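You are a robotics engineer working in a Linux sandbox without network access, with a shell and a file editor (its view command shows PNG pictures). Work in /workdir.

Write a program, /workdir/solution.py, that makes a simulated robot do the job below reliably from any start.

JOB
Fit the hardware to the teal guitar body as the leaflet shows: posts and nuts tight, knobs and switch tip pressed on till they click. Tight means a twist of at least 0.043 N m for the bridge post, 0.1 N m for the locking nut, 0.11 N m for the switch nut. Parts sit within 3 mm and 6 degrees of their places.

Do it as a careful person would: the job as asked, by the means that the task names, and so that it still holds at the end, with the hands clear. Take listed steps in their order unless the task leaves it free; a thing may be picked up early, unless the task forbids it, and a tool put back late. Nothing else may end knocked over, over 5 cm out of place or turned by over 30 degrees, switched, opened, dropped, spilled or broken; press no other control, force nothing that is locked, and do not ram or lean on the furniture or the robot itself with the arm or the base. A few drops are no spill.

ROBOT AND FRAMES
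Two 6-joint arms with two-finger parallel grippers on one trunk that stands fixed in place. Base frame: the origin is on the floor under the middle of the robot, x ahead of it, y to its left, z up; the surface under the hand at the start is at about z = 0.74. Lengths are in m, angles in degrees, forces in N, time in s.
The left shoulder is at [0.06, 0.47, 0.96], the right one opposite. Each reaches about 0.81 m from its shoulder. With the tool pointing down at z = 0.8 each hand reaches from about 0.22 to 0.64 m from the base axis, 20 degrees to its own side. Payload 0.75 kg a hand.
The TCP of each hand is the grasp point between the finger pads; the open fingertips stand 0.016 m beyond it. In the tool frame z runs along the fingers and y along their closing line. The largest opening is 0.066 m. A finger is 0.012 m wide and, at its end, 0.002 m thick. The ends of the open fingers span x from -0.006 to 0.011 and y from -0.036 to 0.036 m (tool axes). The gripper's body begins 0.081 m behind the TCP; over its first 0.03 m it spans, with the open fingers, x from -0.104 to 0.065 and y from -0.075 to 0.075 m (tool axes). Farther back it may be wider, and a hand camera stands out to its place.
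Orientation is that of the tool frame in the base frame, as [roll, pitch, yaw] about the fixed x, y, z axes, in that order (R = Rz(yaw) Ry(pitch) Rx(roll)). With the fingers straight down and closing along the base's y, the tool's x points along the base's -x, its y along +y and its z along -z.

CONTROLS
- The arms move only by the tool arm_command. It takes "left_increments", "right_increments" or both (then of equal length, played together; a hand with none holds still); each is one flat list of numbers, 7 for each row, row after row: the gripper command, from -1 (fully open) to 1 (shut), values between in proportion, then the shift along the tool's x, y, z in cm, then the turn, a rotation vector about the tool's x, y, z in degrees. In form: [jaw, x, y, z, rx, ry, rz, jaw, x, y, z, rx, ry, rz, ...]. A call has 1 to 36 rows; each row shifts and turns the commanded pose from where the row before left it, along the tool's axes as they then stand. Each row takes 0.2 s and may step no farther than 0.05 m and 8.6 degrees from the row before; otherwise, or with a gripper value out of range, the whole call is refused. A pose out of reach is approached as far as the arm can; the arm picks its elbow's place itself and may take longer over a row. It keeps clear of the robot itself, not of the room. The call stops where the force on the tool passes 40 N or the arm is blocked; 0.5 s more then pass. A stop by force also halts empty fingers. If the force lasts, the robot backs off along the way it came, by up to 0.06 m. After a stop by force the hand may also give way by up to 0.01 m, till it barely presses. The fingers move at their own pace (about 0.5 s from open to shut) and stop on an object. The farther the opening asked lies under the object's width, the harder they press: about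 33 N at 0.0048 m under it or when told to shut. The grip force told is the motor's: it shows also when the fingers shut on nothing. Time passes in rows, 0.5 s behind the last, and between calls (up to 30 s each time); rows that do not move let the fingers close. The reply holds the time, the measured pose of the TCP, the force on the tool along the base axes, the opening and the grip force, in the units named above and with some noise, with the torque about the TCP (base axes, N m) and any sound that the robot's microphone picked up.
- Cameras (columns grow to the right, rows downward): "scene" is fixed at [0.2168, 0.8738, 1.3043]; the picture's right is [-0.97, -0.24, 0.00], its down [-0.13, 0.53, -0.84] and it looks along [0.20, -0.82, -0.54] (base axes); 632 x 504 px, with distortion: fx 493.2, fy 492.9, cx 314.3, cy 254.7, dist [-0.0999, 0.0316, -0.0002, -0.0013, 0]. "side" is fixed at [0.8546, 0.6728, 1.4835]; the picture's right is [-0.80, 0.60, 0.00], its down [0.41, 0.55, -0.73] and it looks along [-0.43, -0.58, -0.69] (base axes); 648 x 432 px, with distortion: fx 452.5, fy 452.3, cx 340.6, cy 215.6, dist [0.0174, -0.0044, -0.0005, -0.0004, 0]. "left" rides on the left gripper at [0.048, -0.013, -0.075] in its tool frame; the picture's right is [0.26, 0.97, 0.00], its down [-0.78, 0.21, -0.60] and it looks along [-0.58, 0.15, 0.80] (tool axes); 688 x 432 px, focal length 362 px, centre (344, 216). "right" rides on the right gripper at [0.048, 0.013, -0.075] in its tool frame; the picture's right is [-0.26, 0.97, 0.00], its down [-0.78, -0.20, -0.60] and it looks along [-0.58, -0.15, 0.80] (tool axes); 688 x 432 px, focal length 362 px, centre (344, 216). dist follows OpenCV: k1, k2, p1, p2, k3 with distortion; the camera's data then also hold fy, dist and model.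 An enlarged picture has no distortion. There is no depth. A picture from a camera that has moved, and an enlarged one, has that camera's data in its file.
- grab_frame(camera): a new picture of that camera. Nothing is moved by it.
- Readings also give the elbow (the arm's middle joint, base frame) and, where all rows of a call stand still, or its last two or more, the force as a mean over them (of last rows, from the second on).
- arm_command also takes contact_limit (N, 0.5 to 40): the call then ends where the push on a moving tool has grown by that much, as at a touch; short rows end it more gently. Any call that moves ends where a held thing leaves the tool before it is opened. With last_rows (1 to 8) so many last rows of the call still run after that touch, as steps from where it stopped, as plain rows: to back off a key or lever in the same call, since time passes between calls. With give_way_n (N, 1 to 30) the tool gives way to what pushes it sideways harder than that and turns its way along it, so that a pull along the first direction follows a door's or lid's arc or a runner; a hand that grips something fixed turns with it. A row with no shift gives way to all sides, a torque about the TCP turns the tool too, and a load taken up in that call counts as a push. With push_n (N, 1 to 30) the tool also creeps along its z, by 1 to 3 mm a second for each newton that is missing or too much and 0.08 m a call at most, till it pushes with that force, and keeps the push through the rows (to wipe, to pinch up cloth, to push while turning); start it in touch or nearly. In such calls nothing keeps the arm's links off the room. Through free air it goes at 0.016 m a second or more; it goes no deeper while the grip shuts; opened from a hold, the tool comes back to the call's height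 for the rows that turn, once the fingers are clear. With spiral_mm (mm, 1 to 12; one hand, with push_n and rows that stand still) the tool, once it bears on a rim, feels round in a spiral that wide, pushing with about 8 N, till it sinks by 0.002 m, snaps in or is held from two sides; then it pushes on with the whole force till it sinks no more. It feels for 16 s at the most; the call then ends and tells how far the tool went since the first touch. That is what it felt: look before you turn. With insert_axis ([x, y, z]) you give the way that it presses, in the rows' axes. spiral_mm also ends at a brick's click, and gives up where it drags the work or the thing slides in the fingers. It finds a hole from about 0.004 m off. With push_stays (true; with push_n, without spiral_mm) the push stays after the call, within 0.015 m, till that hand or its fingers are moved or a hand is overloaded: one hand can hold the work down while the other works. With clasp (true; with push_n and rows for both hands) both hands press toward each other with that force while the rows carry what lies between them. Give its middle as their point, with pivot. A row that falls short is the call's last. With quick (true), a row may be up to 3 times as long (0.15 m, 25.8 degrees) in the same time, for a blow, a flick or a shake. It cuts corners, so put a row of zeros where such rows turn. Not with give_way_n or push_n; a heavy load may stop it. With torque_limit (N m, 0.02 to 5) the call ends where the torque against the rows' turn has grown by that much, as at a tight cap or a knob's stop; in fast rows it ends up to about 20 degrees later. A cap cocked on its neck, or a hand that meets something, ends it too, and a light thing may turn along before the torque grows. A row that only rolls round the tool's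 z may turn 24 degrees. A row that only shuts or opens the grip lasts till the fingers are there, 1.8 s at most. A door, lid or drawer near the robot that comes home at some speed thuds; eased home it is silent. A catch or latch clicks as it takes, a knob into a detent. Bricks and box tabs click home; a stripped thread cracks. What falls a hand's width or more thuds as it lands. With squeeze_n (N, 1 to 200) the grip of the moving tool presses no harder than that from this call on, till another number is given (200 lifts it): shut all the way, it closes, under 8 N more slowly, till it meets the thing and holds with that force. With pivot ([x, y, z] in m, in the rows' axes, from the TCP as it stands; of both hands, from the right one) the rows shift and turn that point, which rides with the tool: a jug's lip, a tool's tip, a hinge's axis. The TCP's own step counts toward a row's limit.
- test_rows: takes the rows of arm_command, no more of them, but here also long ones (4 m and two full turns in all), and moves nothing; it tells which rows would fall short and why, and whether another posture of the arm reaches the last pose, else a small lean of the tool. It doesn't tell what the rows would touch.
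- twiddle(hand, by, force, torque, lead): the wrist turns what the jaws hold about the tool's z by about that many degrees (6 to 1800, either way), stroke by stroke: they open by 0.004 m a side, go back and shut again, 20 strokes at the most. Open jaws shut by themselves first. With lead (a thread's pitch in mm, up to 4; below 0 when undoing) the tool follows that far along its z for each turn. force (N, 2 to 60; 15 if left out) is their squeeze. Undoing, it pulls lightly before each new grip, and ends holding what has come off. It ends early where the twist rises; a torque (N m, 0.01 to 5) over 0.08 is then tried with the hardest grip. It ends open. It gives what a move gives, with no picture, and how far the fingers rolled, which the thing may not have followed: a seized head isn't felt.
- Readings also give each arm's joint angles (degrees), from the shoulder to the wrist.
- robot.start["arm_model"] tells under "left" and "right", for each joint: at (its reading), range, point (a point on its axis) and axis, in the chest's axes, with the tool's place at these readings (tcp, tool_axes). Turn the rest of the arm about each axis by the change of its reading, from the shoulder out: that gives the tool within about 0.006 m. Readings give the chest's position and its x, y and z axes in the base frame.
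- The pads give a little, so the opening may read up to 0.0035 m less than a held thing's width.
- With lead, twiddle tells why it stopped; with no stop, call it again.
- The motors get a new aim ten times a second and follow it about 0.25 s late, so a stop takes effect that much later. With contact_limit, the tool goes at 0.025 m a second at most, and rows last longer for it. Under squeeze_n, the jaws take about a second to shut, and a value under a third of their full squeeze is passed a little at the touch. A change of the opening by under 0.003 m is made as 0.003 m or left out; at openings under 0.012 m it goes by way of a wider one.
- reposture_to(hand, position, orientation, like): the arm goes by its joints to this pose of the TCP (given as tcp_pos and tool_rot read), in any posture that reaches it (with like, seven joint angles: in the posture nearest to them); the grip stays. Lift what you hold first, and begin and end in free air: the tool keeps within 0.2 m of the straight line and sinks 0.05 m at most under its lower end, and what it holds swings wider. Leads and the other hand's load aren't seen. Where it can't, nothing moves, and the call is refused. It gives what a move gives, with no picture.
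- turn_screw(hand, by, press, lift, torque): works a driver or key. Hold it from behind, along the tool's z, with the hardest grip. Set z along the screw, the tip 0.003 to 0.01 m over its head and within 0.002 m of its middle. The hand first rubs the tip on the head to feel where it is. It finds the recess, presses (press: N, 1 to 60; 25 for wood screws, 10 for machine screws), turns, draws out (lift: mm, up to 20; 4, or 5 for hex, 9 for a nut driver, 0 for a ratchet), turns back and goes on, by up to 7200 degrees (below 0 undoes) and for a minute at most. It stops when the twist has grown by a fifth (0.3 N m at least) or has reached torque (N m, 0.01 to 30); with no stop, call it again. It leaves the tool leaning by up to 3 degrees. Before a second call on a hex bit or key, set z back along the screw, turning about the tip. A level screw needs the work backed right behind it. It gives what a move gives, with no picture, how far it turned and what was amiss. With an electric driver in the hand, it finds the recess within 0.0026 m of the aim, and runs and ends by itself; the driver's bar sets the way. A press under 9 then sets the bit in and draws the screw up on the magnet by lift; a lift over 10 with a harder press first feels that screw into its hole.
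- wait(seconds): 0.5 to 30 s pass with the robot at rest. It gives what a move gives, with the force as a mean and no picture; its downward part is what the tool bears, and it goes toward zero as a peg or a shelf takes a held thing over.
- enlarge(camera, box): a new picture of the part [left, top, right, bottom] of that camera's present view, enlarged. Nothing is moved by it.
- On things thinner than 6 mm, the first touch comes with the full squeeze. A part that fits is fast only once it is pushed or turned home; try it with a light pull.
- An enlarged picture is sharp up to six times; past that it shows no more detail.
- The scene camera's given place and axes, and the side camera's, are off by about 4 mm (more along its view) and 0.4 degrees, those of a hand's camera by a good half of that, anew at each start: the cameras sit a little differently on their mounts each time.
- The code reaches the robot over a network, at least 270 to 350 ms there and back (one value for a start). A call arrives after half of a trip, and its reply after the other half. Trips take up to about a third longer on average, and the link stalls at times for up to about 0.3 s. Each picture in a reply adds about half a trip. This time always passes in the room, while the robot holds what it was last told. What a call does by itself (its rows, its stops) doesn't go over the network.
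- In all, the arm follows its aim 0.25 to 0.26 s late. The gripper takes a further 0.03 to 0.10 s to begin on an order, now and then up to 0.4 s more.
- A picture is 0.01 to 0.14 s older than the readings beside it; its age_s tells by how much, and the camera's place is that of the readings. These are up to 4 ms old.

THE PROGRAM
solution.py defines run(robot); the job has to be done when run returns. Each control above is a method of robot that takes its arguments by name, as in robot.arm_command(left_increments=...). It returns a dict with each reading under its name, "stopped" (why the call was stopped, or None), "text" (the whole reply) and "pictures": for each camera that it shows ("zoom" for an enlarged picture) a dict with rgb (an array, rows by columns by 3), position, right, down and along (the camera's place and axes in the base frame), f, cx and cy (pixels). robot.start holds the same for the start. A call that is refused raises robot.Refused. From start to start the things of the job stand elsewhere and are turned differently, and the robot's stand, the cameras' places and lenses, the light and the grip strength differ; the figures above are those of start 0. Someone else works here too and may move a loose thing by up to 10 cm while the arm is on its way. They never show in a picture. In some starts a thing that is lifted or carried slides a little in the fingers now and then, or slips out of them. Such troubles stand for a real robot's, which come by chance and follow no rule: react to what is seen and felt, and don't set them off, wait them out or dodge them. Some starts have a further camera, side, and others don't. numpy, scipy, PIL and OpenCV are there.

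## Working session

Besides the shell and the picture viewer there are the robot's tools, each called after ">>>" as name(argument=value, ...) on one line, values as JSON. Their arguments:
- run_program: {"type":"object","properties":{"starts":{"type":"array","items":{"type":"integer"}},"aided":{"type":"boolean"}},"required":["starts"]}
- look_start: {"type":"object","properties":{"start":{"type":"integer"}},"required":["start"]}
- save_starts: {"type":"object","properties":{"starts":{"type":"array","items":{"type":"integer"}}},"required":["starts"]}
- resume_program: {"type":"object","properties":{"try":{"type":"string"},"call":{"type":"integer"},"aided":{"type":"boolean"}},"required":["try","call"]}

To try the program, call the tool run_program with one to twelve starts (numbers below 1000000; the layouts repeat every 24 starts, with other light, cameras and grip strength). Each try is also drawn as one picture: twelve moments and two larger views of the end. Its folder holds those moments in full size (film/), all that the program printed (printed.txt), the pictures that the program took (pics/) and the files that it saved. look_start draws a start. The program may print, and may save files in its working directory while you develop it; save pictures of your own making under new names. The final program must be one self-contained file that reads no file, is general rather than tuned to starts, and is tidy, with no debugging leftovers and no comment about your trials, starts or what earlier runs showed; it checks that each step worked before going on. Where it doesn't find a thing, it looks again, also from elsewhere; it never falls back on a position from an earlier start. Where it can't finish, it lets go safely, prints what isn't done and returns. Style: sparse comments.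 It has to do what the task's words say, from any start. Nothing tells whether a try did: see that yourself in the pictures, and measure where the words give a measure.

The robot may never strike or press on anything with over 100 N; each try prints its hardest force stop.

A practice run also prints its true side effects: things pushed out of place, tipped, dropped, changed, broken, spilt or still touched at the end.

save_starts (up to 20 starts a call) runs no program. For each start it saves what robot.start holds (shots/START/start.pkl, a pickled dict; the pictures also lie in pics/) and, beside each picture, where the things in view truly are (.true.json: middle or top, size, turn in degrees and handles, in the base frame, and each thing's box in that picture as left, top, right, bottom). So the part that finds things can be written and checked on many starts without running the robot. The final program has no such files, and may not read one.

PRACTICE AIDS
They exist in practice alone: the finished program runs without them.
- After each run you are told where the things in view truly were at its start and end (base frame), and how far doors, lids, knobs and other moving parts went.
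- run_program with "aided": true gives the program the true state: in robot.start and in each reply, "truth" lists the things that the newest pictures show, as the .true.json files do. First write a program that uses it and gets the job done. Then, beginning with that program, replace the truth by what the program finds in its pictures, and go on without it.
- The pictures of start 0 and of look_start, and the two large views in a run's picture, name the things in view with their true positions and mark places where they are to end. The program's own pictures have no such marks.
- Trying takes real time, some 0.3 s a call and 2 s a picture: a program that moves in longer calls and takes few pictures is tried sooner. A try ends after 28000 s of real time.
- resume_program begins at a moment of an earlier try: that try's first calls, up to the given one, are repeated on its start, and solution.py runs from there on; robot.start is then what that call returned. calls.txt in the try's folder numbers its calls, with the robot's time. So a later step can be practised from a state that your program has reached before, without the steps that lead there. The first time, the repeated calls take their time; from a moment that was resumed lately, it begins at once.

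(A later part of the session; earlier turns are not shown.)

```bash
cd /workdir && cat src/pA_job.py src/p6_motion.py
```

```text
# ---------------------------------------------------------------- the job

def seats(world):
    """Each kind with its place on the body, in the order of the leaflet."""
    def at(place, z=0., yaw=0.):
        return world.body @ Pose((np.array(place) + (0, 0, z)) * MM, about(2, rad(yaw)))

    for place in BUSHINGS:
        yield POSTS, Place(at(place, -5), 8, [(BUSHING, at(place))], 'screw', 4.5, 0.043)
    for place in STUDS:
        yield SPACERS, Place(at(place), 25, [(STUD, at(place))])
    yield TAILPIECES, Place(at(np.mean(STUDS, 0), 8), 17, [(Above(STUD, 9), at(place)) for place in STUDS])
    for place in STUDS:
        yield NUTS, Place(at(place, 19), 6, [(Above(STUD, 20), at(place))], 'screw', 5, 0.1)
    yield BRIDGES, Place(at(np.mean(BUSHINGS, 0), 7), 10, [(Above(POST, 10), at(place, -5)) for place in BUSHINGS])
    for place in CAVITIES:
        yield PICKUPS, Place(at(place, -11), 11, [(CAVITY, at(place))])
    for pose in [part.pose for part in world.parts if part.kind is PICKUPS]:
        yield RINGS, Place(pose + UP * 11 * MM, 15, [(PICKUP, pose)])
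    yield GUARDS, Place(at(np.mean(GUARD_PINS, 0), 8, -90), 7.2, [(GUARD_PIN, at(place)) for place in GUARD_PINS])
    for place in SWITCHES:
        yield WASHERS, Place(at(place), 7, [(SWITCH, at(place))], clear=21)
        yield SWITCH_NUTS, Place(at(place, 1.8), 6, [(Above(SWITCH, 3), at(place))], 'screw', 5.6, 0.11, clear=19.2)
    for place in POTS:
        yield KNOBS, Place(at(place, 3), 10, [(POT, at(place))], 'press', 3)
    for place in SWITCHES:
        yield TIPS, Place(at(place, 13), 8, [(Group((SWITCH, (0, 0, 0)), (SWITCH_NUT, (0, 0, 1.8))), at(place))], 'press', 5.8)


def sits(part, pose):
    """Whether a part lies in this pose."""
    poses = stances(part.kind, pose)
    turns = deg(norm(rotvec(poses.R @ part.pose.R.T), axis=1))
    tilts = angle_between(poses.axis, part.pose.axis) if part.kind.round else turns
    return ((tilts < 4) & (norm(poses.p - part.pose.p, axis=1) < 2 * MM)).any()


def on_thread(part, seat):
    """If a part stands on its thread, about how many degrees it has been turned down."""
    offset = part.middle() - part.middle(seat.pose)
    upright = angle_between(stances(part.kind, part.pose).axis, UP).min() < 12
    if seat.finish == 'screw' and upright and norm(offset[:2]) < 3 * MM and offset[2] < seat.start + 2.5 * MM:
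        return 360 * max(seat.start - offset[2], 0) / PITCH


def set_down(world, arm, place, is_seat, rng):
    """Puts the held part on a place, presses it home or starts it on its thread, lets go and looks at it."""
    part, clicks = arm.held, world.bot.clicks
    pose = place.pose + put(world, arm, place, rng)
    if place.finish == 'screw':
        part.turned, part.twists, part.worked = start_thread(world, arm, pose.p), 0, False
    if place.finish == 'press':
        part.fitted = press(arm, place, clicks)
    if place.finish and not part.fitted and part.turned is None:
        lift_off(arm, place)
        raise Trouble('the %s did not catch' % part.kind.name)
    let_go(arm, world.obstacles())
    poses = stances(part.kind, pose + UP * place.start * (place.finish == 'screw'))
    part.pose = poses[norm(rotvec(poses.R @ part.pose.R.T), axis=1).argmin()]
    back_off(arm, part)
    if place.finish == 'screw':
        part.pose = pose + UP * place.start
    elif shows_at(arm, part):
        part.fitted |= is_seat and sits(part, pose)
    elif not part.fitted:
        part.lose()


def advance(world, kind, seat, rng, daring):
    """Takes one step toward having a part of this kind on its seat; returns whether one is there."""
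    parts = [part for part in world.parts if part.kind is kind and not part.fitted]
    for arm in world.bot.arms:
        if arm.held:
            part, place = arm.held, plan_place(world, arm, seat, rng)
            if place is None:
                lay_down(world, arm)
            else:
                set_down(world, arm, place, place is seat, rng)
            return part.fitted
    for part in sorted(parts, key=lambda part: (part.turned is None, part.moved == 0, part.pose is None)):
        if part.pose is None:
            search(world, part)
            part.turned = on_thread(part, seat) if part.patience > 0 else None
            part.patience -= 1
        if part.turned is not None:
            screw(world, part, seat)
        elif not seat.finish and sits(part, seat.pose):
            part.fitted = True
        else:
            take = plan_take(world, part, seat, rng, daring + 0.15 * max(part.moved - 2, 0))
            if take is None:
                continue
            part.moved += 1
            pick(world, part, *take)
        return part.fitted
    for part in parts:
        part.lose()
    raise Trouble('there is no way to take the %s' % kind.name)


def fit_part(world, step, rng):
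    """Does a step of the leaflet, by as many moves as it takes."""
    failures = 0
    for _ in range(45):
        kind, seat = next(itertools.islice(seats(world), step, None))
        try:
            if advance(world, kind, seat, rng, 0.2 * failures):
                return
        except Trouble as trouble:
            failures += 1
            print('%s; trying again' % trouble)
            recover(world)
            if failures > 11:
                break
    raise Trouble('the %s is not fitted' % kind.name)


def recover(world):
    """Takes stock of the hands and lifts them clear."""
    for arm in world.bot.arms:
        if abs(arm.q - PARK).max() > 0.1:
            arm.reset()
            if arm.held:
                arm.held.stopover, arm.held.patience = None, arm.held.patience - 1
            if arm.held and not holding(arm, arm.held):
                arm.held.last, arm.held = arm.tool() @ arm.held.grip, None
            if not arm.held and arm.jaw == 1:
                arm.grip(min(arm.opening + 8 * MM, WIDE))
            arm.move(arm.reach(arm.tool() + np.outer(np.arange(1, 9), UP * 4 * MM)))


def withdraw(world):
    """Lays down what is still held and takes both hands clear."""
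    for arm in world.bot.arms * 2:
        try:
            if arm.held:
                lay_down(world, arm)
            if abs(arm.q - PARK).max() > 0.1:
                travel(arm, PARK, world.obstacles())
        except Trouble:
            recover(world)


def run(robot):
    bot, rng, world = Bot(robot), np.random.default_rng(0), None
    for _ in range(2):
        try:
            world = world or survey(bot)
        except Trouble as trouble:
            print(trouble)
    if world is None:
        print('Not done: nothing is fitted.')
        return
    try:
        for step in range(len(world.parts)):
            fit_part(world, step, rng)
        print('All parts are fitted.')
    except Trouble as trouble:
        print('Not done: %s. Left over: %s.' % (trouble, ', '.join(part.kind.name for part in world.parts if not part.fitted)))
    withdraw(world)


# ---------------------------------------------------------------- getting about

PARK = rad([5, -10, 95, 0, 85, 0])


def lifted(arm, q, height):
    return q - np.eye(6)[1] * height / norm((arm.tool(q).p - arm.shoulder)[:2])


def drawn_in(q):
    return np.r_[q[0], PARK[1:5], q[5]]


def travel(arm, goal, obstacles, opening=None):
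    """Goes to joint angles by the lowest way that keeps a wide berth, setting the jaws meanwhile."""
    for other in arm.bot.arms:
        if other is not arm and abs(other.q - PARK).max() > 0.1 and goal is not PARK:
            travel(other, PARK, obstacles)
    tips = np.vstack([*both_fingers(FINGER[:8], max(arm.opening, opening or 0)), *arm.load()])
    points = np.vstack([HAND, *both_fingers(FINGER, max(arm.opening, opening or 0)), *arm.load()])
    ends = list(zip((arm.q, goal), obstacles.gap(obstacles.far, arm.tool(np.array([arm.q, goal])), tips)))
    ways = [[lifted(arm, q, np.clip(h - gap, 0, 0.25)) for q, gap in ends] for h in (0.03, 0.045, 0.06, 0.08, 0.11, 0.15, 0.2)]
    ways += [[a, drawn_in(a), drawn_in(b), b] for a, b in ([arm.q, goal], ways[2], ways[4], ways[6])]
    best, best_gap = ways[-1], -1
    for way in [[]] + ways:
        stops = np.array([arm.q, *way, goal])
        qs = np.vstack([np.linspace(a, b, 2 + int(deg(abs(b - a).max()) / 1.3)) for a, b in zip(stops, stops[1:])])
        gap = obstacles.berth(arm.tool(qs), points) - (arm.room(stops[1:]).min() < -8)
        if gap > best_gap:
            best, best_gap = way, gap
        if gap > 0:
            break
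    arm.bias = 0 * arm.bias
    stops = [q for q, before in zip([*best, goal], [arm.q, *best]) if q is goal or abs(q - before).max() > 0.01 for _ in range(2)]
    if opening:
        stops.insert(2 * (len(stops) > 2), opening)
    require(not arm.move(stops)['stopped'] and abs(arm.q - goal).max() < rad(5), 'the arm was stopped on its way')


def approach(arm, pose, obstacles, opening=None):
    """Travels to a pose from which fine work begins."""
    travel(arm, arm.reach(pose), obstacles, opening)
    arm.reset()


def clear_view(arm):
    if not arm.held and arm.opening < WIDE - 3 * MM:
        above = lifted(arm, arm.q, 0.05)
        arm.move([above, WIDE, above], rest=3)


def line(arm, pose, gain=0.6, step=8 * MM):
    here = arm.tool()
    swing = rotvec(pose.R @ here.R.T)
    t = np.linspace(0, 1, 3 + int(max(norm(pose.p - here.p) / step, deg(norm(swing)) / 6)))[1:, None]
    qs = arm.reach(Pose(here.p + (pose.p - here.p) * t, turn(swing * t) @ here.R))
    require(not arm.move(qs, gain)['stopped'], 'the arm was stopped')


def in_view(arm, tools, X, margin):
    """Whether the hand camera shows the points X with a margin of so many pixels, from each of the tool's poses."""
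    frame = Picture(np.zeros((432, 688, 3), np.uint8), 362, (344, 216), Pose())
    frame.fingers = arm.masks()
    cameras = (tools @ arm.eye()).inv
    room = cv2.distanceTransform(frame.free(), cv2.DIST_L2, 3)
    local = X @ flip(cameras.R) + cameras.p[:, None]
    u, v = np.moveaxis(np.clip(frame.project(local), 0, (687, 431)).astype(int), 2, 0)
    return room[v, u] * local[..., 2] / 362 > margin


def viewpoints(arm, targets, distances, obstacles, rng):
    """Joint angles from which the hand camera looks at one of the targets, drawn at random."""
    n = 2500
    R = hand_axes(rng.uniform(-180, 180, n), rng.uniform(-35, 45, n), rng.uniform(-25, 25, n))
    spot = arm.eye() @ (unit(rng.uniform((-0.2, -0.4, 1), (0.2, 0, 1), (n, 3))) * rng.uniform(*distances, (n, 1)))
    poses = Pose(targets[rng.integers(len(targets), size=n)] - apply(R, spot), R)
    qs = arm.solve(poses)
    qs = qs[(arm.room(qs) > 8) & (abs(qs[:, 3]) < rad(75)) & (qs[:, 4] > rad(25))][:500]
    return qs[obstacles.hand_gap(arm.tool(qs), arm.opening) > 0.02]


def visit(arm, targets, half, views, distances, obstacles, most=99, stops=99):
    """Shows each target to the hand camera from several sides; at each stop yields those to be looked at."""
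    clear_view(arm)
    targets = np.array(targets)
    qs = viewpoints(arm, targets, distances, obstacles, np.random.default_rng(arm.bot.calls))
    eye = (arm.tool(qs) @ arm.eye()).p[:, None]
    rays, far = unit(eye - targets), norm(eye - targets, axis=2)
    worth = in_view(arm, arm.tool(qs), targets, 0.7 * np.array(half)) & ~obstacles.hides(targets, eye)
    worth = worth * np.clip(5 * (rays[..., 2] - 0.6), 0, 1) * np.clip(8 - 5 * far / distances[1], 0, 1)
    count, plan = np.zeros(len(targets)), []
    while len(qs) and len(plan) < stops:
        gain = worth * (count < views) * (worth > 0.4)
        variety = np.min([np.minimum(deg(abs(qs - qs[i])[:, 3:].max(1)) / 90, 1) for i, _ in plan] + [np.ones(len(qs))], 0)
        i = (np.sort(gain)[:, -most:].sum(1) * (0.3 + variety)).argmax()
        chosen = [k for k in np.argsort(count - gain[i]) if gain[i, k]][:most]
        if not chosen:
            break
        plan.append((i, chosen))
        count[chosen] += 1
        worth[:, chosen] *= np.minimum(angle_between(rays[:, chosen], rays[i, chosen]) / 40, 1)
    while plan:
        i, chosen = plan.pop(np.argmin([abs(qs[i] - arm.q).max() for i, _ in plan]))
        travel(arm, qs[i], obstacles)
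        yield chosen


def close_ups(world, targets, half):
    """Enlarged pictures of each target from three sides, taken by the nearer arm."""
    pictures = [[] for _ in targets]
    for arm in world.bot.arms:
        own = [k for k, X in enumerate(targets) if world.bot.nearer(X) is arm]
        for chosen in visit(arm, [targets[k] for k in own], half, 3, (0.16, 0.24), world.obstacles()) if own else ():
            for k in chosen:
                pictures[own[k]].append(arm.look(targets[own[k]], half))
    return pictures


def sweep(arm):
    """Wide pictures of the bench on the arm's side, with the wrist turned many ways."""
    clear_view(arm)
    pictures = []
    for i, y in enumerate(np.arange(0.02, 0.7 if arm.side == 'right' else 0.6, 0.16)):
        for x in (0.29, 0.41, 0.53, 0.67)[::(-1) ** i]:
            target, n = np.array([x, -arm.sign * y, 0.75]), len(pictures)
            twist, roll = ((-45, 12), (0, -15), (45, 0), (20, 18), (-20, -10))[n % 5]
            R = hand_axes(bearing(target - arm.shoulder), np.arange(-20, 50, 5), roll) @ about(2, rad(twist))
            poses = Pose(target - R @ (arm.eye() @ (unit([0, -0.3, 1]) * (0.26 + 0.04 * ((n + 1) % 3)))), R)
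            qs = arm.solve(poses)
            for q in qs[(arm.room(qs) > 11) & (poses.p[:, 2] > 0.88)][:1]:
                arm.move([q], rest=2)
                pictures.append(arm.look())
    arm.move([PARK])
    return pictures
```

```bash
cd /workdir && cat src/p5_world.py; cat dev/x3.py dev/mk.py dev/truthworld.py
```

```text
# ---------------------------------------------------------------- plan views

class Chart:
    """A grid on a level over the bench; rows run along x and columns along y."""

    def __init__(self, z, cell, low=(0.1, -0.9), high=(0.9, 0.752)):
        self.z, self.cell, self.low = z, cell, np.array(low)
        self.shape = tuple(np.round((np.array(high) - low) / cell).astype(int))

    def point(self, index):
        xy = self.low + np.asarray(index) * self.cell
        return np.concatenate([xy, np.full_like(xy[..., :1], self.z)], -1)

    def index(self, X):
        cells = np.round((np.asarray(X)[..., :2] - self.low) / self.cell).astype(int)
        return np.clip(cells[..., 0], 0, self.shape[0] - 1), np.clip(cells[..., 1], 0, self.shape[1] - 1)

    def inside(self, curve, margin=0.):
        corners = [np.stack(self.index(curve)[::-1], 1).astype(np.int32)]
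        mask = cv2.fillPoly(np.zeros(self.shape, np.uint8), corners, 1)
        return cv2.polylines(mask, corners, True, int(margin >= 0), 1 + int(2 * abs(margin) / self.cell)) > 0

    def warp(self, picture, image):
        K = np.array([[picture.f, 0, picture.c[0]], [0, picture.f, picture.c[1]], [0, 0, 1]])
        frame = np.c_[(0, self.cell, 0), (self.cell, 0, 0), self.point((0, 0)) - picture.pose.p]
        return cv2.warpPerspective(image, K @ picture.pose.R.T @ frame, self.shape[::-1], flags=cv2.INTER_LINEAR | cv2.WARP_INVERSE_MAP)

    def steepness(self, picture):
        """For each cell the cosine of the angle that the picture sees it under, or 0."""
        x, y = (self.low[k] + np.arange(self.shape[k], dtype=np.float32) * self.cell - picture.pose.p[k] for k in (0, 1))
        x, y, z = x[:, None], y[None], self.z - picture.pose.p[2]
        ahead = x * picture.pose.axis[0] + y * picture.pose.axis[1] + z * picture.pose.axis[2] > 0
        return np.float32(max(-z, 0) / np.sqrt(x * x + y * y + z * z) * ahead * (self.warp(picture, picture.free() * 255) > 250))

    def gather(self, pictures):
        """Sums up the edges that the pictures show on this level."""
        total, weights = np.zeros((*self.shape, 3), np.float32), np.full(self.shape, 0.01, np.float32)
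        for picture in pictures:
            weight = cv2.erode(self.steepness(picture), np.ones((5, 5))) ** 6
            if weight.max() > 0.01:
                small = picture.shrunk(self.cell / 1.5 / MM)
                tensor = gradients(cv2.GaussianBlur(self.warp(small, small.rgb), (0, 0), 0.5))
                total += tensor * (weight / (tensor[..., 0] + tensor[..., 2] + 30))[..., None]
                weights += weight
        self.tensor = total / weights[..., None]
        return self

    def seek(self, shape, z, count, turns=1):
        """The best level poses for a shape with that many equal turns, from the gathered edges."""
        points, tangents = shape.edges(UP, 2.5 * self.cell)
        reach = int(norm(points, axis=1).max() / self.cell) + 2
        maps = [edge_strength(self.tensor, np.cos(a), np.sin(a)) for a in np.arange(12) * np.pi / 12]
        clutter = cv2.blur(np.mean(maps, 0).astype(np.float32), (9, 9))
        maps = [np.pad(np.float32(m - clutter), reach) for m in maps]
        best, yaws = np.zeros((2, *self.shape), np.float32)
        for yaw in np.arange(0, 2 * np.pi / turns, 1.6 / reach):
            total, R = np.zeros(self.shape, np.float32), about(2, yaw)
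            kinds = np.round(-bearing(tangents @ R.T) / 15).astype(int) % 12
            for k, (i, j, _) in zip(kinds, np.round(points @ R.T / self.cell).astype(int) + reach):
                total += maps[k][i:i + self.shape[0], j:j + self.shape[1]]
            yaws[total > best] = yaw
            best = np.maximum(best, total)
        return [Pose((*self.point(at)[:2], z), about(2, yaws[at])) for at in peaks(best, reach // 3)[:count]]


def peaks(score, radius, least=0.):
    found = np.argwhere((score >= cv2.dilate(score, disc(radius))) & (score > least))
    return sorted(map(tuple, found), key=lambda at: -score[at])


def disc(radius):
    return cv2.getStructuringElement(cv2.MORPH_ELLIPSE, (2 * int(radius) + 1,) * 2)


def best_views(pictures, X, count):
    shown = [p for p in pictures if p.sees(X)]
    return sorted(shown, key=lambda p: norm(p.pose.p - X) + norm((p.pose.p - X)[:2]))[:count]


# ---------------------------------------------------------------- the room

def tint(rgb):
    """Two hue coordinates and the brightness, all logarithmic."""
    logs = np.log(cv2.blur(rgb, (3, 3)) + np.float32(8))
    return cv2.transform(logs, np.array([[1, -1, 0], [0, 1, -1], [0.33, 0.33, 0.33]]))


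def bare_masks(pictures, body, mat):
    """For each picture of one camera, the pixels that show the body, the mat or the main colour of a stretch of bench."""
    chart, table = Chart(0, 4 * MM), body.p[2] - BODY_DEPTH
    x, y, _ = np.moveaxis(chart.point(np.dstack(np.indices(chart.shape))) - body.p, 2, 0)
    outline = body @ (BODY_OUTLINE * MM)
    on_body, on_mat = chart.inside(outline), chart.inside(mat @ (MAT_OUTLINE * MM), 0.008)
    stretches = [(chart.inside(outline, 0.06) & ~chart.inside(outline, 0.03), x < 1, 0.12),
                 ((abs(x) < 0.15) & (abs(y - 0.5) < 0.08), y > 0.37, 0.07), ((abs(x) < 0.2) & (y < -0.78), y < -0.65, 0.15)]
    pixels = np.dstack(np.indices(pictures[0].rgb.shape[:2])[::-1, ::2, ::2])
    views = [(tint(p.rgb)[::2, ::2], p.free()[::2, ::2] > 0, chart.index(p.on_level(pixels, table))) for p in pictures]
    usual = [np.median(np.vstack([c[free & sample[at]] for c, free, at in views] + [[(9, 9, 9)]]), 0) for sample, _, _ in stretches]
    for picture, (colour, free, at) in zip(pictures, views):
        bare = on_body[chart.index(picture.on_level(pixels, body.p[2]))] | on_mat[at]
        for (_, stretch, leeway), c in zip(stretches, usual):
            bare |= stretch[at] & (norm((colour - c)[..., :2], axis=2) < leeway) & (abs(colour[..., 2] - c[2] + 0.25) < 0.65)
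        mask = cv2.morphologyEx(cv2.morphologyEx(np.uint8(free & bare) * 255, cv2.MORPH_OPEN, disc(2)), cv2.MORPH_CLOSE, disc(2))
        yield cv2.resize(mask, picture.rgb.shape[1::-1])


def carve(pictures, body, mat):
    """Heights of whatever stands about: a place is clear from where the bench can be seen through it."""
    table = body.p[2] - BODY_DEPTH
    groups = [[p for p in pictures if p.arm is arm] for arm in dict.fromkeys(p.arm for p in pictures)]
    masks = [pair for group in groups for pair in zip(group, bare_masks(group, body, mat))]
    chart = Chart(0, 4 * MM)
    heights = np.full(chart.shape, 1.1, np.float32)
    for chart.z in table + np.array([220, 190, 160, 135, 115, 100, 85, 70, 55, 40, 28, 16, 0]) * MM:
        votes = sum((chart.warp(p, mask) > 200) * (chart.steepness(p) > 0.35) for p, mask in masks)
        heights[votes >= 2] = chart.z
    bare = cv2.morphologyEx(np.uint8(heights < table + MM), cv2.MORPH_OPEN, disc(4))
    rows = bare.argmax(0)[bare.any(0)]
    front = int(np.percentile(rows, 30))
    heights[:front + 3] = table
    return cv2.morphologyEx(heights, cv2.MORPH_OPEN, disc(2)), chart.point((front, 0))[0]


class World:
    """What stands on the bench, as maps of heights: floor is what things can lie on, known adds the fixtures, ground the clutter."""

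    def __init__(self, bot, body, mat, pictures):
        self.bot, self.chart, self.parts, self.stand, self.body_checked = bot, Chart(0, MM), [], None, False
        self.vain_grasps, self.examined = [], []
        self.hull, self.front = carve(pictures, body, mat)
        self.build(body, mat)

    def support(self, X):
        return max(float(self.floor[self.chart.index(X)]), self.table)

    def clear_away(self, shape, pose):
        """Takes a thing that is known by its shape out of the unknown obstacles."""
        self.hull[Chart(0, 4 * MM).inside(footprint(shape, pose), 0.014)] = 0

    def stamp(self, heights, points):
        np.maximum.at(heights, self.chart.index(points), np.float32(points[:, 2]))

    def build(self, body, mat):
        self.body, self.mat, self.table = body, mat, body.p[2] - BODY_DEPTH
        chart, outline = self.chart, body @ (BODY_OUTLINE * MM)
        self.floor = np.full(chart.shape, self.table, np.float32)
        self.floor[:chart.index((self.front + 0.01, 0))[0]] -= 0.1
        self.floor[:, chart.index(mat @ (0, 0.145, 0))[1]:] -= 2 * MM
        self.floor[chart.inside(outline, 0.014)] = self.table + 7 * MM
        self.floor[chart.inside(mat @ (MAT_OUTLINE * MM))] = mat.p[2]
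        for shape, at in MAT_STANDS:
            self.floor[chart.inside(mat @ ((shape.curves[0] + at) * MM))] = mat.p[2] + 8 * MM
        self.floor[chart.inside(outline)] = body.p[2]
        for hollow in HOLLOWS:
            self.floor[chart.inside(body @ (hollow * MM))] = body.p[2] + hollow[0, 2] * MM
        self.known = np.maximum(self.floor, np.float32(self.table))
        for pose, things in ((body, BODY_SOLIDS), (mat, MAT_SOLIDS)):
            for shape, at in things:
                self.stamp(self.known, pose @ (shape.cloud + np.array(at) * MM))
        for shape in STAND if self.stand else ():
            self.stamp(self.known, self.stand @ shape.cloud)
        clutter = cv2.resize(self.hull, chart.shape[::-1], interpolation=cv2.INTER_NEAREST)
        clutter[chart.inside(outline, 0.015) | chart.inside(mat @ (MAT_OUTLINE * MM))] = 0
        self.ground = np.maximum(clutter, self.known)
        self.ground[:chart.index((0.185, 0))[0]] = self.table + 0.1
        for arm in self.bot.arms:
            self.ground[chart.inside(circle(*arm.shoulder, 0.11))] = arm.shoulder[2] + 0.04

    def with_parts(self, heights, without=None):
        heights = heights.copy()
        for part in self.parts:
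            if part is not without and part.pose is not None:
                self.stamp(heights, part.pose @ part.kind.shape.cloud)
        return heights

    def obstacles(self, without=None):
        return Obstacles(self.chart, self.with_parts(self.ground, without))

    def admits(self, shape, pose):
        """Whether a thing could lie so: neither inside something known nor in the air."""
        X, heights = pose @ shape.cloud, self.with_parts(self.known)
        at = self.chart.index(X)
        sunk, afloat = X[:, 2] < heights[at] - 2 * MM, X[:, 2] > cv2.dilate(heights, disc(3))[at] + 7 * MM
        return sunk.mean() < 0.45 and not afloat.all()


def footprint(shape, pose):
    return cv2.convexHull(np.float32(pose @ shape.corners)[:, :2].copy())[:, 0]


class Obstacles:
    def __init__(self, chart, heights):
        self.chart = chart
        self.close, self.near = cv2.dilate(heights, disc(1)), cv2.dilate(heights, disc(3))
        self.wide = cv2.dilate(heights, np.ones((15, 15), np.uint8))
        self.far = cv2.dilate(heights, np.ones((45, 45), np.uint8))

    def gap(self, heights, poses, points):
        """For each pose, the least height of these points over a map."""
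        X = np.float32(points) @ np.float32(flip(poses.R)) + np.float32(poses.p)[:, None]
        return (X[..., 2] - heights[self.chart.index(X)]).min(1)

    def hand_gap(self, poses, opening, load=()):
        """The least height of the whole hand and its load over things, with a wide berth."""
        points = np.vstack([HAND, *both_fingers(FINGER, opening), *load])
        return self.gap(self.far, poses, points)

    def berth(self, path, points):
        """By how much points that ride along a path keep clearer than they must: at first as at its ends, then widely."""
        X = points @ flip(path.R) + path.p[:, None]
        gaps, wide_gaps = (X[..., 2] - heights[self.chart.index(X)] for heights in (self.wide, self.far))
        gone = norm((X - X[[0, -1], None])[..., :2], axis=-1)
        needed = np.minimum(np.where(gone < 0.03, gaps[[0, -1], None] + 0.3 * gone, 1).min(0), 8 * MM)
        return min((gaps - needed).min() + 2 * MM, (wide_gaps - 0.023)[gone.min(0) > 0.07].min(initial=1) / 30)

    def hides(self, X, eye):
        along = X[..., None, :] + unit(eye - X)[..., None, :] * np.array([0.022, 0.035, 0.05, 0.07, 0.1])[:, None]
        return (along[..., 2] < self.near[self.chart.index(along)]).any(-1)

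def fingerprint(start):
    return tuple(np.round(start['pictures']['scene']['position'], 3).tolist())
def shape_name(s):
    if isinstance(s, Above): return (shape_name(s.shape), s.z / MM)
    return next((k for k, v in globals().items() if v is s), None)
TAG = ['']
def brief(r):
    if isinstance(r, Kind): return r.name
    if isinstance(r, Pose): return 'P%s tilt %.1f yaw %.1f' % (np.round(r.p / MM, 1), angle_between(r.axis, UP), bearing(r.R[:, 0]))
    if isinstance(r, Place): return 'Place(%s)' % brief(r.pose)
    if isinstance(r, Arm): return r.side
    if isinstance(r, (tuple, list)): return '(' + ', '.join(brief(x) for x in r) + ')'
    if isinstance(r, np.ndarray) and r.ndim: return str(np.round(r / MM, 2))
    if isinstance(r, (float, np.floating)): return '%.4g' % r
    return str(r)
def trace(name, extra=None):
    f = globals()[name]
    def g(*a, **k):
        TAG.append(name); t = NOW[0]
        try:
            r = f(*a, **k)
            say('  ' * (len(TAG) - 2) + name, '%.0fs' % (NOW[0] - t), '' if r is None else brief(r), extra(*a) if extra else '')
            return r
        except Trouble as e:
            say('  ' * (len(TAG) - 2) + name, 'TROUBLE', e); raise
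        finally: TAG.pop()
    globals()[name] = g
def instrument():
    look, fit0, nudge = Arm.look, fit, Arm.nudge
    def look2(self, *a, **k):
        p = look(self, *a, **k)
        if TAG[-1] != 'take_bearings': p.idx = len(SHOTS); keep(TAG[-1], p, fits=[])
        return p
    Arm.look = look2
    def fit2(pictures, shape, *a, **k):
        r = fit0(pictures, shape, *a, **k)
        if len(pictures) == 1 and hasattr(pictures[0], 'idx'):
            SHOTS[pictures[0].idx]['fits'].append((shape_name(shape), r[0].p, r[0].R, r[1], r[2], a[0].p, a[0].R))
        return r
    globals()['fit'] = fit2
    def nudge2(self, point, shift, *a, **k):
        p = self.tool() @ point; r = nudge(self, point, shift, *a, **k)
        say('          nudge', shift / MM, 'got', (self.tool() @ point - p) / MM, 'strain', self.strain() / MM, 'F', self.force); return r
    Arm.nudge = nudge2
    rev = revolve
    def revolve2(arm, tool, axis, angles, rise=0., push=0.):
        rev(arm, tool, axis, angles, rise, push)
        if rise <= 0: say('          revolve %.0f..%.0f' % (angles[0], angles[-1]), 'lag', deg(arm.aim - arm.q), 'tq %.3f' % arm.torque[2], arm.force, 'open %.1f sq %.0f' % (arm.opening / MM, arm.squeeze), 'at', (arm.tool() @ PAD - axis) / MM)
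    globals()['revolve'] = revolve2
    bear0 = bear
    def bear2(arm, point, R, force):
        p = arm.tool() @ point; bear0(arm, point, R, force)
        say('          bear %.1f' % force, 'got', (arm.tool() @ point - p) / MM, 'z %.1f' % ((arm.tool() @ point)[2] / MM), 'turn', deg(rotvec(arm.tool().R @ R.T)), 'F', arm.force, 'lead', deg(arm.aim - arm.q))
    globals()['bear'] = bear2
    hand = lambda arm: 'q%s open %.1f sq %.0f' % (np.round(deg(arm.q)), arm.opening / MM, arm.squeeze)
    trace('spot', lambda arm, part, *a: 's%d was %s' % (len(SHOTS) - 1, brief(part.pose)))
    trace('check_load', lambda arm: 's%d grip %s axis %s %s' % (len(SHOTS) - 1, (arm.held.grip.p - PAD) / MM, arm.held.grip.axis, hand(arm)))
    trace('aim_by', lambda *a: 's%d' % (len(SHOTS) - 1))
    trace('home', lambda arm, point, goal, *a: 'miss %s' % ((goal - arm.tool() @ point) / MM))
    trace('set_yaw', lambda arm, pose, *a: 'miss %s turn %s' % ((pose.p - arm.tool().p) / MM, deg(rotvec(pose.R @ arm.tool().R.T))))
    trace('travel', lambda arm, *a: arm.side + ' ' + hand(arm))
    trace('plan_take', lambda w, part, *a: part.kind.name)
    ass = assign
    def assign2(world, found):
        before = [p for p in world.parts if p.pose is None]; ass(world, found)
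        say('      assign', len(found), 'top', [(k.name, round(m)) for m, p, k in sorted(found, key=lambda f: -f[0])[:2]], '->', [(p.kind.name, brief(Pose(p.middle(), p.pose.R))) for p in before if p.pose is not None])
    globals()['assign'] = assign2
    trace('follow_body', lambda w, arm: brief(w.body))
    for n in 'take_bearings touch_down settle plan_place stir lift_off lay_down inspect hunt sink put press start_thread pick set_down fit_part recover search examine best_stroke screw let_go'.split(): trace(n)
class Done(Exception): pass
GROUPS = [(POSTS, BRIDGES), (SPACERS, TAILPIECES, NUTS), (PICKUPS, RINGS), (WASHERS, SWITCH_NUTS, TIPS)]
DEADLINE, DROP = [1e9], [0]
def name_of(kind): return [k for k, v in globals().items() if v is kind][0]
def dropping(rng):
    play0, set_down0 = Arm.play, set_down
    def play(self, path, **o):
        if not (DROP[0] == 2 and self.held): return play0(self, path, **o)
        DROP[0] = 0; rows = self.rows(path); n = int(np.clip(len(rows) * rng.uniform(0.45, 0.9), 3, 36)); rows = rows[:n]
        for r in rows[-2:]: r[0] = float(1 - 2 * min(self.opening + 0.02, WIDE) / WIDE)
        self.bot.call('arm_command', **{self.side + '_increments': np.ravel(rows).tolist()}); self.reset(); self.grip(0.)
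        say('DROPPED', self.held.kind.name, brief(self.tool() @ self.held.grip)); return dict(stopped='dropped')
    def set_down2(world, arm, place, is_seat, rng):
        if not is_seat: return set_down0(world, arm, place, is_seat, rng)
        if not DROP[0]: raise Done
        part = arm.held; cost = rate_place(arm, world.obstacles(), part.kind, place, part.hold())[:, 0]
        goal = stances(part.kind, place.pose)[cost.argmin()] @ part.grip.inv + UP * (place.clear + 0.025) + heading(rng.uniform(0, 360)) * 0.03
        DROP[0] = 2; travel(arm, arm.reach(goal), world.obstacles())
    Arm.play = play; globals()['set_down'] = set_down2
def drop_loop(world, rng):
    dropping(rng); steps = list({kind: i for i, (kind, _) in reversed(list(enumerate(seats(world))))}.items())
    steps += [s for s in steps if s[0] in (TAILPIECES, BRIDGES)]
    for i in rng.permutation(len(steps)):
        kind, step = steps[i]
        for trial in range(2):
            t = NOW[0]; DEADLINE[0] = t + 480; DROP[0] = 1; say('=====', name_of(kind), 'drop')
            try: fit_part(world, step, rng); say('RESULT', name_of(kind), 'fitted?', round(NOW[0] - t)); break
            except Done: say('RESULT', name_of(kind), 'ok', round(NOW[0] - t))
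            except (Trouble, TimeoutError) as e: say('RESULT', name_of(kind), 'FAILED', round(NOW[0] - t), e); break
            finally: open('state_%d.bin' % NOW[1], 'wb').write(save_state(world)); dump()
            if NOW[0] > LIMIT - 300: break
        DEADLINE[0] = 1e9; DROP[0] = 0
        for arm in world.bot.arms:
            if arm.held:
                try: part = arm.held; lay_down(world, arm); part.fitted = True
                except Trouble: recover(world)
        for part in world.parts:
            if part.kind is kind and part.pose is None and part.last is not None: part.pose = part.last
            if part.kind is kind: part.fitted = False; part.moved = 0
        if NOW[0] > LIMIT - 300: break
def main(robot):
    bot = Bot(robot); key = fingerprint(robot.start); n, tasks = TASKS.get(key, (-1, ['ALL']))
    instrument()
    if n in STATES:
        world = load_state(bot, base64.b64decode(STATES[n]))
        if 'resume' in tasks:
            for arm, jaw, aim, bias in zip(bot.arms, *[world.saved[k] for k in ('jaw', 'aim', 'bias')]): arm.jaw, arm.aim, arm.bias = jaw, aim, bias
        else:
            for arm in bot.arms: arm.reset(); arm.move([PARK])
    else:
        TAG.append('survey'); world = survey(bot); TAG.pop(); open('state.bin', 'wb').write(save_state(world))
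        for p in world.parts: say(p.kind.name, None if p.pose is None else (p.middle() / MM, round(angle_between(p.pose.axis, UP))))
    rng = np.random.default_rng(0); call0 = Bot.call
    def limited(self, name, **kw):
        if NOW[0] > min(LIMIT, DEADLINE[0]) and name in ('enlarge', 'grab_frame'): raise TimeoutError
        return call0(self, name, **kw)
    Bot.call = limited; skip = []
    if 'DROPS' in tasks: drop_loop(world, np.random.default_rng(n + LIMIT))
    for step in range(20):
        try: kind, seat = next(itertools.islice(seats(world), step, None))
        except Exception: break
        name = name_of(kind)
        if (tasks.count(name) or 'ALL' in tasks) and kind not in skip and NOW[0] < LIMIT:
            if name in tasks: tasks.remove(name)
            say('=====', name); t = NOW[0]; DEADLINE[0] = t + 1000
            try: fit_part(world, step, rng); say('RESULT', name, 'ok', round(NOW[0] - t))
            except (Trouble, TimeoutError) as e:
                say('RESULT', name, 'FAILED', round(NOW[0] - t), e); DEADLINE[0] = 1e9; withdraw(world)
                skip += [kind] + [k for g in GROUPS if kind in g for k in g[g.index(kind):]]
            open('state_%d.bin' % NOW[1], 'wb').write(save_state(world)); dump()
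    withdraw(world)
    import resource; r = resource.getrusage(resource.RUSAGE_SELF); say('USAGE', r.ru_maxrss // 1024, 'MB', round(r.ru_utime + r.ru_stime), 's')
# usage: mk.py LIMIT driver.py 7:POSTS,POSTS 16:KNOBS ...
import sys,pickle,base64,os,subprocess,numpy as np
T={};S={}
for a in sys.argv[3:]:
    n,t=a.split(':')[:2]; n=int(n); st=pickle.load(open('/workdir/shots/%d/start.pkl'%n,'rb'))
    T[tuple(np.round(st['pictures']['scene']['position'],3).tolist())]=(n,t.split(','))
    f=a.split(':')[2] if a.count(':')>1 else '/workdir/states/%d.bin'%n
    if os.path.exists(f): S[n]=base64.b64encode(open(f,'rb').read()).decode()
open('/tmp/tasks.py','w').write('\nLIMIT=%s\nTASKS=%r\nSTATES=%r\n'%(sys.argv[1],T,S))
subprocess.run(['/workdir/dev/build.sh','dev/state.py',*sys.argv[2].split(','),'/tmp/tasks.py'])
exec(open('/workdir/dev/off.py').read()); exec(open('/workdir/dev/state.py').read())
import json
def truth(n):
    seen={}
    for f in glob.glob('/workdir/shots/%d/pics/*.true.json'%n):
        t=json.load(open(f)); t=t if isinstance(t,list) else t.get('things',t)
        for x in t: seen[(x['name'],tuple(x.get('centre',x.get('top',[]))))]=x
    return list(seen.values())
def truthworld(n):
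    b=fakebot(n); T=truth(n); w=World.__new__(World); w.body_checked=False; w.vain_grasps=[]; w.examined=[]; w.bot,w.chart,w.parts,w.stand=b,Chart(0,MM),[],None
    W=np.array([x for x in T if x['name']=='switch washer'][0]['centre'])
    w.hull=np.zeros(Chart(0,4*MM).shape,np.float32); w.front=W[0]-.19
    K={'bridge':BRIDGES,'tailpiece':TAILPIECES,'covered pickup':PICKUPS,'pickup ring':RINGS,'finger guard':GUARDS}
    for x in T:
        if x['name'] in K:
            k=K[x['name']]; w.parts.append(Part(k,Pose((*x['centre'][:2],x['foot_top_z'][0]),about(2,rad(x['yaw']+90*(k is not GUARDS))))))
            if k is GUARDS: w.stand=w.parts[-1].pose
    w.build(Pose((W[0]+.005,W[1]-.24,.789)),Pose((W[0],W[1],.75)))
    return w
def hold_brief(stance,hand,width):
    t=stance@hand; y=hand.R[:,1]
    return 'lean%.0f roll%.0f skew%.0f w%.1f at%s'%(angle_between(t.axis,-UP),deg(np.arcsin(y[2])),wrap(2*(bearing(y)-90))/2,width/MM,np.round(hand@PAD/MM))
def simulate(w,part,seat,rng,verbose=False):
    out=[]
    for hop in range(4):
        t=time.time(); take=plan_take(w,part,seat,rng,0); t1=time.time()-t
        if not take: out.append('NO PLAN'); break
        arm,stance,hand,width=take; arm.q=arm.solve(stance@hand); part.grip,part.width,arm.held,part.pose=hand.inv.turned(about(1,rad(rng.normal()*1.5)),PAD)+rng.normal(size=3)*(1.2,0,.9)*MM,width,part,None
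        place=plan_place(w,arm,seat,rng); arm.held=None
        out.append('%s %s room%.0f -> %s %.0f+%.0fs'%(arm.side[0],hold_brief(stance,hand,width),arm.room(arm.q),'NO PLACE' if place is None else 'SEAT' if place is seat else np.round(place.pose.p/MM),t1,time.time()-t-t1))
        if place is None:
            arm.held=part; G=[]; globals().update(approach=lambda a,p,o,*k:G.append(p+UP*-.02),sink=lambda *a:0,let_go=lambda *a:0,back_off=lambda *a:0); t=time.time()
            lay_down(w,arm); arm.held=None; part.pose=G[0]@part.grip; out[-1]+=' laid %s tilt%.0f lean%.0f room%.0f %.0fs'%(np.round(part.pose.p/MM),angle_between(part.pose.axis,UP),angle_between(G[0].axis,-UP),arm.room(arm.solve(G[0])),time.time()-t)
            part.pose=Pose((*part.pose.p[:2],w.support(part.pose.p)),about(2,rad(bearing(part.pose.R[:,0])))); continue
        cost=rate_place(arm,w.obstacles(),part.kind,place,part.hold())[:,0]; part.pose=stances(part.kind,place.pose)[cost.argmin()]
        if place is seat: out[-1]+=' lean%.0f'%angle_between((part.pose@hand).axis,-UP); break
    part.pose=seat.pose; part.fitted=True
    return out
if __name__=='__main__':
  rng=np.random.default_rng(0)
  for n in map(int,sys.argv[1:]):
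    w=truthworld(n); b=w.bot
    for kind,seat in seats(w):
        parts=[p for p in w.parts if p.kind is kind and not p.fitted]
        if not parts: continue
        part=parts[0]; r=(part.pose.p-b.right.shoulder)*(1,1,0)
        where='%s d%.3f ang%.0f'%(kind.name,norm(r),abs(wrap(2*(bearing(part.pose.R[:,0])-bearing(r)))/2))
        out=simulate(w,part,seat,rng)
        if norm(r)>.66 or len(out)>2 or 'SEAT' not in out[-1]: print(n,where,' | '.join(out),flush=True)
```

```bash
cd /workdir && cat dev/off.py dev/state.py; ls runs/031_start41/*.bin runs/031_start43/*.bin | tr '\n' ' '
```

```text
import sys,pickle,glob,cv2,time,numpy as np
np.set_printoptions(precision=2,suppress=True,linewidth=200)
for f in sorted(glob.glob('/workdir/src/p*.py')): exec(compile(open(f).read(),f,'exec'))
class Fake: pass
def fakebot(n):
    r=Fake(); r.start=pickle.load(open(f'/workdir/shots/{n}/start.pkl','rb')); return Bot(r)
def shots(run,only=None):
    out=[]
    for i,s in enumerate(pickle.load(open(run+'/shots.pkl','rb'))):
        if only and not any(o in s['name'] for o in only): continue
        f=glob.glob('%s/s%03d_*'%(run,i))[0]
        p=Picture(cv2.imread(f)[:,:,::-1].copy(),s['f'],s['c'],Pose(s['p'],s['R'])); p.i=i
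        p.__dict__.update({k:v for k,v in s.items() if k not in('p','R','tool')})
        if 'tool' in s:
            p.tool=Pose(*s['tool']); p.fingers=s.get('fingers') or [(p.pose.inv@p.tool)@c for c in finger_hulls(p.opening)]
        out.append(p)
    return out
def draw(pic,shape=None,pose=None,im=None,col=(0,255,0),step=.6e-3,text=None):
    if im is None: im=np.ascontiguousarray(pic.rgb[:,:,::-1]).astype(np.uint8)
    if shape is not None:
        for u in outline_in(pic,shape,pose,step)[1]:
            if abs(u).max()<3000: cv2.circle(im,(int(u[0]*16),int(u[1]*16)),14,col,-1,cv2.LINE_AA,4)
    if text: cv2.putText(im,text,(125,20),0,.6,(0,255,255),2)
    return im
def grid(ims,cols,s=1,crop=0,out='/workdir/pics/t.png'):
    ims=[i[:,crop:i.shape[1]-crop] for i in ims]
    if s!=1: ims=[cv2.resize(i,None,fx=s,fy=s,interpolation=cv2.INTER_AREA) for i in ims]
    h=max(i.shape[0] for i in ims); w=max(i.shape[1] for i in ims)
    ims=[np.pad(i,((0,h-i.shape[0]),(0,w-i.shape[1]),(0,0))) for i in ims]
    while len(ims)%cols: ims.append(ims[0]*0)
    cv2.imwrite(out,np.vstack([np.hstack(ims[i:i+cols]) for i in range(0,len(ims),cols)]))
def rect(pic,O,a,b,ea,eb,k=16,step=2):
    xs=np.arange(-ea,ea,1/k); ys=np.arange(eb[1],eb[0],-1/k)
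    P=O+xs[None,:,None]*a/1000+ys[:,None,None]*b/1000
    im=cv2.remap(pic.rgb[:,:,::-1],pic.project(P).astype(np.float32),None,cv2.INTER_LINEAR); g=im.copy()
    for x in range(-int(ea//step)*step,int(ea)+1,step):
        u=int((x+ea)*k); cv2.line(g,(u,0),(u,len(ys)),(0,255,0) if x%(5*step) else (0,0,255)); cv2.putText(im,str(x),(u-5,10),0,.33,(255,255,0))
    for y in range(-int(-eb[0]//step)*step,int(eb[1])+1,step):
        v=int((eb[1]-y)*k); cv2.line(g,(0,v),(len(xs),v),(0,255,0) if y%(5*step) else (0,0,255)); cv2.putText(im,str(y),(0,v+3),0,.33,(255,255,0))
    im=cv2.addWeighted(im,.8,g,.2,0); cv2.putText(im,getattr(pic,'name',''),(30,len(ys)-5),0,.5,(0,255,255)); return im
def tri(pics,uvs):
    A=np.zeros((3,3));b=np.zeros(3)
    for p,uv in zip(pics,uvs):
        d=unit(p.ray(uv)); M=np.eye(3)-np.outer(d,d); A+=M;b+=M@p.pose.p
    return np.linalg.solve(A,b)
def side(pic,O,ea=12,eb=(-6,20),**k):
    d=unit((O-pic.pose.p)*[1,1,0]); return rect(pic,np.array(O),np.cross(d,UP),UP,ea,eb,**k)
def survey_of(run,n=None,only=['wide']):
    n=int(run.split('start')[-1]) if n is None else n
    b=fakebot(n%24); P=shots(run,only)
    for p in P: p.arm=b.left if p.side=='left' else b.right; p.arm.place_picture(p)
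    return b,P
def calibrated(run):
    b,P=survey_of(run)
    for a,c in zip(b.arms,pickle.load(open(run+'/cal.pkl','rb'))[0]): a.offset,a.mount=c[:6],c[6:]
    for p in P: p.arm.place_picture(p)
    return b,P
def mosaic(P,z,cell=.001,slant=45,**k):
    ch=Chart(z,cell,**k); A=np.array([np.where(ch.shown(p,slant)[...,None]>0,ch.warp(p,p.rgb),np.nan) for p in P],np.float16)
    import warnings; warnings.simplefilter('ignore')
    out=np.zeros(A.shape[1:],np.uint8)
    for i in range(0,len(out),50): out[i:i+50]=np.nan_to_num(np.nanmedian(A[:,i:i+50].astype(np.float32),0))
    return ch,out
def topview(ch,im,step=.05):
    im=np.ascontiguousarray(im[::-1,::-1,::-1]); H,W=im.shape[:2]
    for x in np.arange(.0,1,step):
        r=int(H-1-(x-ch.low[0])/ch.cell); cv2.line(im,(0,r),(12,r),(0,255,0)); cv2.putText(im,'%.2f'%x,(14,r+4),0,.4,(0,255,0))
    for y in np.arange(-.8,.8,step):
        c=int(W-1-(y-ch.low[1])/ch.cell); cv2.line(im,(c,0),(c,12),(0,255,0)); cv2.putText(im,'%.2f'%y,(c-14,24),0,.35,(0,255,0))
    return im
import json
def truth(n):
    T={}
    for f in glob.glob('/workdir/shots/%d/pics/*.true.json'%(n%24)):
        for t in json.load(open(f))['things']: T[t['name'],tuple(t['centre'])]=t
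    return list(T.values())
def known(n):
    run='runs/013_start%d'%n; b,P=calibrated(run); c=pickle.load(open(run+'/cal.pkl','rb')); return b,P,Pose(*c[1]),Pose(*c[2])
def surveyed(run,only=None):
    n=int(run.split('start')[-1]); b=fakebot(n%24); c=pickle.load(open(run+'/cal.pkl','rb'))
    for a,v in zip(b.arms,c[0]): a.offset,a.mount=v[:6],v[6:]
    P=shots(run,only)
    for p in P: p.arm=b.left if p.side=='left' else b.right; p.arm.place_picture(p)
    return b,P,Pose(*c[1]),Pose(*c[2]),c
def finely(run,use=None):
    b,P,G,M,c=surveyed(run); S=[];Q=[]
    for p in P:
        if p.name.startswith('mark') and int(p.name[4:])<17:
            k=int(p.name[4:]); t=int(k>=13); s=sighting(p,*(FIXTURES+MAT_MARKS)[k],(G,M)[t])
            if s: S.append((t,*s)); Q.append(p)
    (G,M),miss=calibrate_finely(b.arms,Q,S,(G,M),c[3]); print('miss',miss/MM,len(S))
    for p in P: p.arm.place_picture(p)
    return b,P,G,M,c,S,Q
def plan_view(P,pose,z,x=(-200,200),y=(-280,200),k=2,n=5):
    xs=np.arange(*x,1/k); ys=np.arange(y[1],y[0],-1/k); X=pose@(np.dstack([*np.meshgrid(xs,ys),np.full((len(ys),len(xs)),z)])*MM)
    A=[];W=[]
    for p in P:
        uv=p.project(X).astype(np.float32); ok=cv2.remap(p.free(),uv,None,cv2.INTER_NEAREST)>0
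        if ok.any(): A.append(cv2.remap(p.rgb[:,:,::-1],uv,None,cv2.INTER_LINEAR)); W.append((ok*unit(p.pose.p-X)[...,2]).astype(np.float32))
    A=np.array(A); o=np.argsort(-np.array(W),0)[:n]
    im=np.median(np.take_along_axis(A,o[...,None],0),0); im=np.uint8(np.clip(255*(im/255)**.6,0,255)).copy()
    for v in range(x[0],x[1],20): u=int((v-x[0])*k); cv2.line(im,(u,0),(u,8),(0,255,0)); cv2.putText(im,str(v),(u-12,20),0,.33,(0,255,0))
    for v in range(y[0],y[1],20): u=int((y[1]-v)*k); cv2.line(im,(0,u),(8,u),(0,255,0)); cv2.putText(im,str(v),(10,u+4),0,.33,(0,255,0))
    return im
KINDS={k.name:k for k in (POSTS,SPACERS,NUTS,KNOBS,TIPS,WASHERS,SWITCH_NUTS,TAILPIECES,BRIDGES,PICKUPS,RINGS,GUARDS)}
exec(open('/workdir/dev/state.py').read())
def world_of(run,call=None):
    run='/workdir/runs/'+run; n=int(run.split('start')[-1]); b=fakebot(n%24)
    return load_state(b,open(run+('/state_%d.bin'%call if call else '/state.bin'),'rb').read())
def log_of(run): return pickle.load(open('/workdir/runs/'+run+'/log.pkl','rb'))
def truth_at(L,call,name=''):
    return [(t['name'],t['centre'],t['size'],t['yaw'],t['tilt']) for t in L[call-1]['r'].get('truth',[]) if name in t['name']]
import base64, zlib
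def save_state(w):
    P = lambda p: None if p is None else (p.p, p.R)
    arms = w.bot.arms
    return zlib.compress(pickle.dumps(dict(cal=[np.r_[a.offset, a.mount] for a in arms], body=P(w.body), mat=P(w.mat), hull=w.hull, front=w.front, stand=P(w.stand),
        parts=[(p.kind.name, P(p.pose), P(p.grip), P(p.last), p.fitted, p.moved) for p in w.parts], more=[(p.pinch, p.width, p.askew, p.turned) for p in w.parts], held=[w.parts.index(a.held) if a.held else None for a in arms], jaw=[a.jaw for a in arms], aim=[a.aim for a in arms], bias=[a.bias for a in arms])))
def load_state(bot, blob):
    d = pickle.loads(zlib.decompress(blob)); P = lambda p: Pose(*p) if isinstance(p, tuple) else None
    kinds = {k.name: k for k in globals().values() if isinstance(k, Kind)}
    w = World.__new__(World); w.body_checked = False; w.vain_grasps = []; w.examined = []; w.bot, w.chart, w.hull, w.front, w.parts = bot, Chart(0, MM), d['hull'], d['front'], []
    for name, pose, grip, last, fitted, moved in d['parts']:
        p = Part(kinds[name], P(pose)); p.grip, p.last, p.fitted, p.moved = P(grip), P(last), fitted, moved; w.parts.append(p)
    for p, m in zip(w.parts, d.get('more', ())): p.pinch, p.width, p.askew, p.turned = m
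    w.stand = P(d['stand']) if 'stand' in d else [p.pose for p in w.parts if p.kind is GUARDS][0]
    for a, c, h in zip(bot.arms, d['cal'], d['held']): a.offset, a.mount, a.held = c[:6], c[6:], None if h is None else w.parts[h]
    w.build(P(d['body']), P(d['mat'])); w.saved = d
    return w
runs/031_start41/state.bin runs/031_start41/state_1011.bin runs/031_start41/state_1075.bin runs/031_start41/state_1103.bin runs/031_start41/state_1135.bin runs/031_start41/state_1228.bin runs/031_start41/state_1263.bin runs/031_start41/state_1297.bin runs/031_start41/state_1326.bin runs/031_start41/state_1354.bin runs/031_start41/state_362.bin runs/031_start41/state_482.bin runs/031_start41/state_510.bin runs/031_start41/state_540.bin runs/031_start41/state_658.bin runs/031_start41/state_763.bin runs/031_start41/state_869.bin runs/031_start41/state_929.bin runs/031_start41/state_977.bin runs/031_start43/state.bin runs/031_start43/state_1152.bin runs/031_start43/state_1206.bin runs/031_start43/state_1241.bin runs/031_start43/state_1273.bin runs/031_start43/state_1303.bin runs/031_start43/state_1384.bin runs/031_start43/state_1414.bin runs/031_start43/state_1509.bin runs/031_start43/state_1539.bin runs/031_start43/state_1570.bin runs/031_start43/state_1605.bin runs/031_start43/state_1636.bin runs/031_start43/state_378.bin runs/031_start43/state_505.bin runs/031_start43/state_544.bin runs/031_start43/state_804.bin runs/031_start43/state_859.bin runs/031_start43/state_999.bin 
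```

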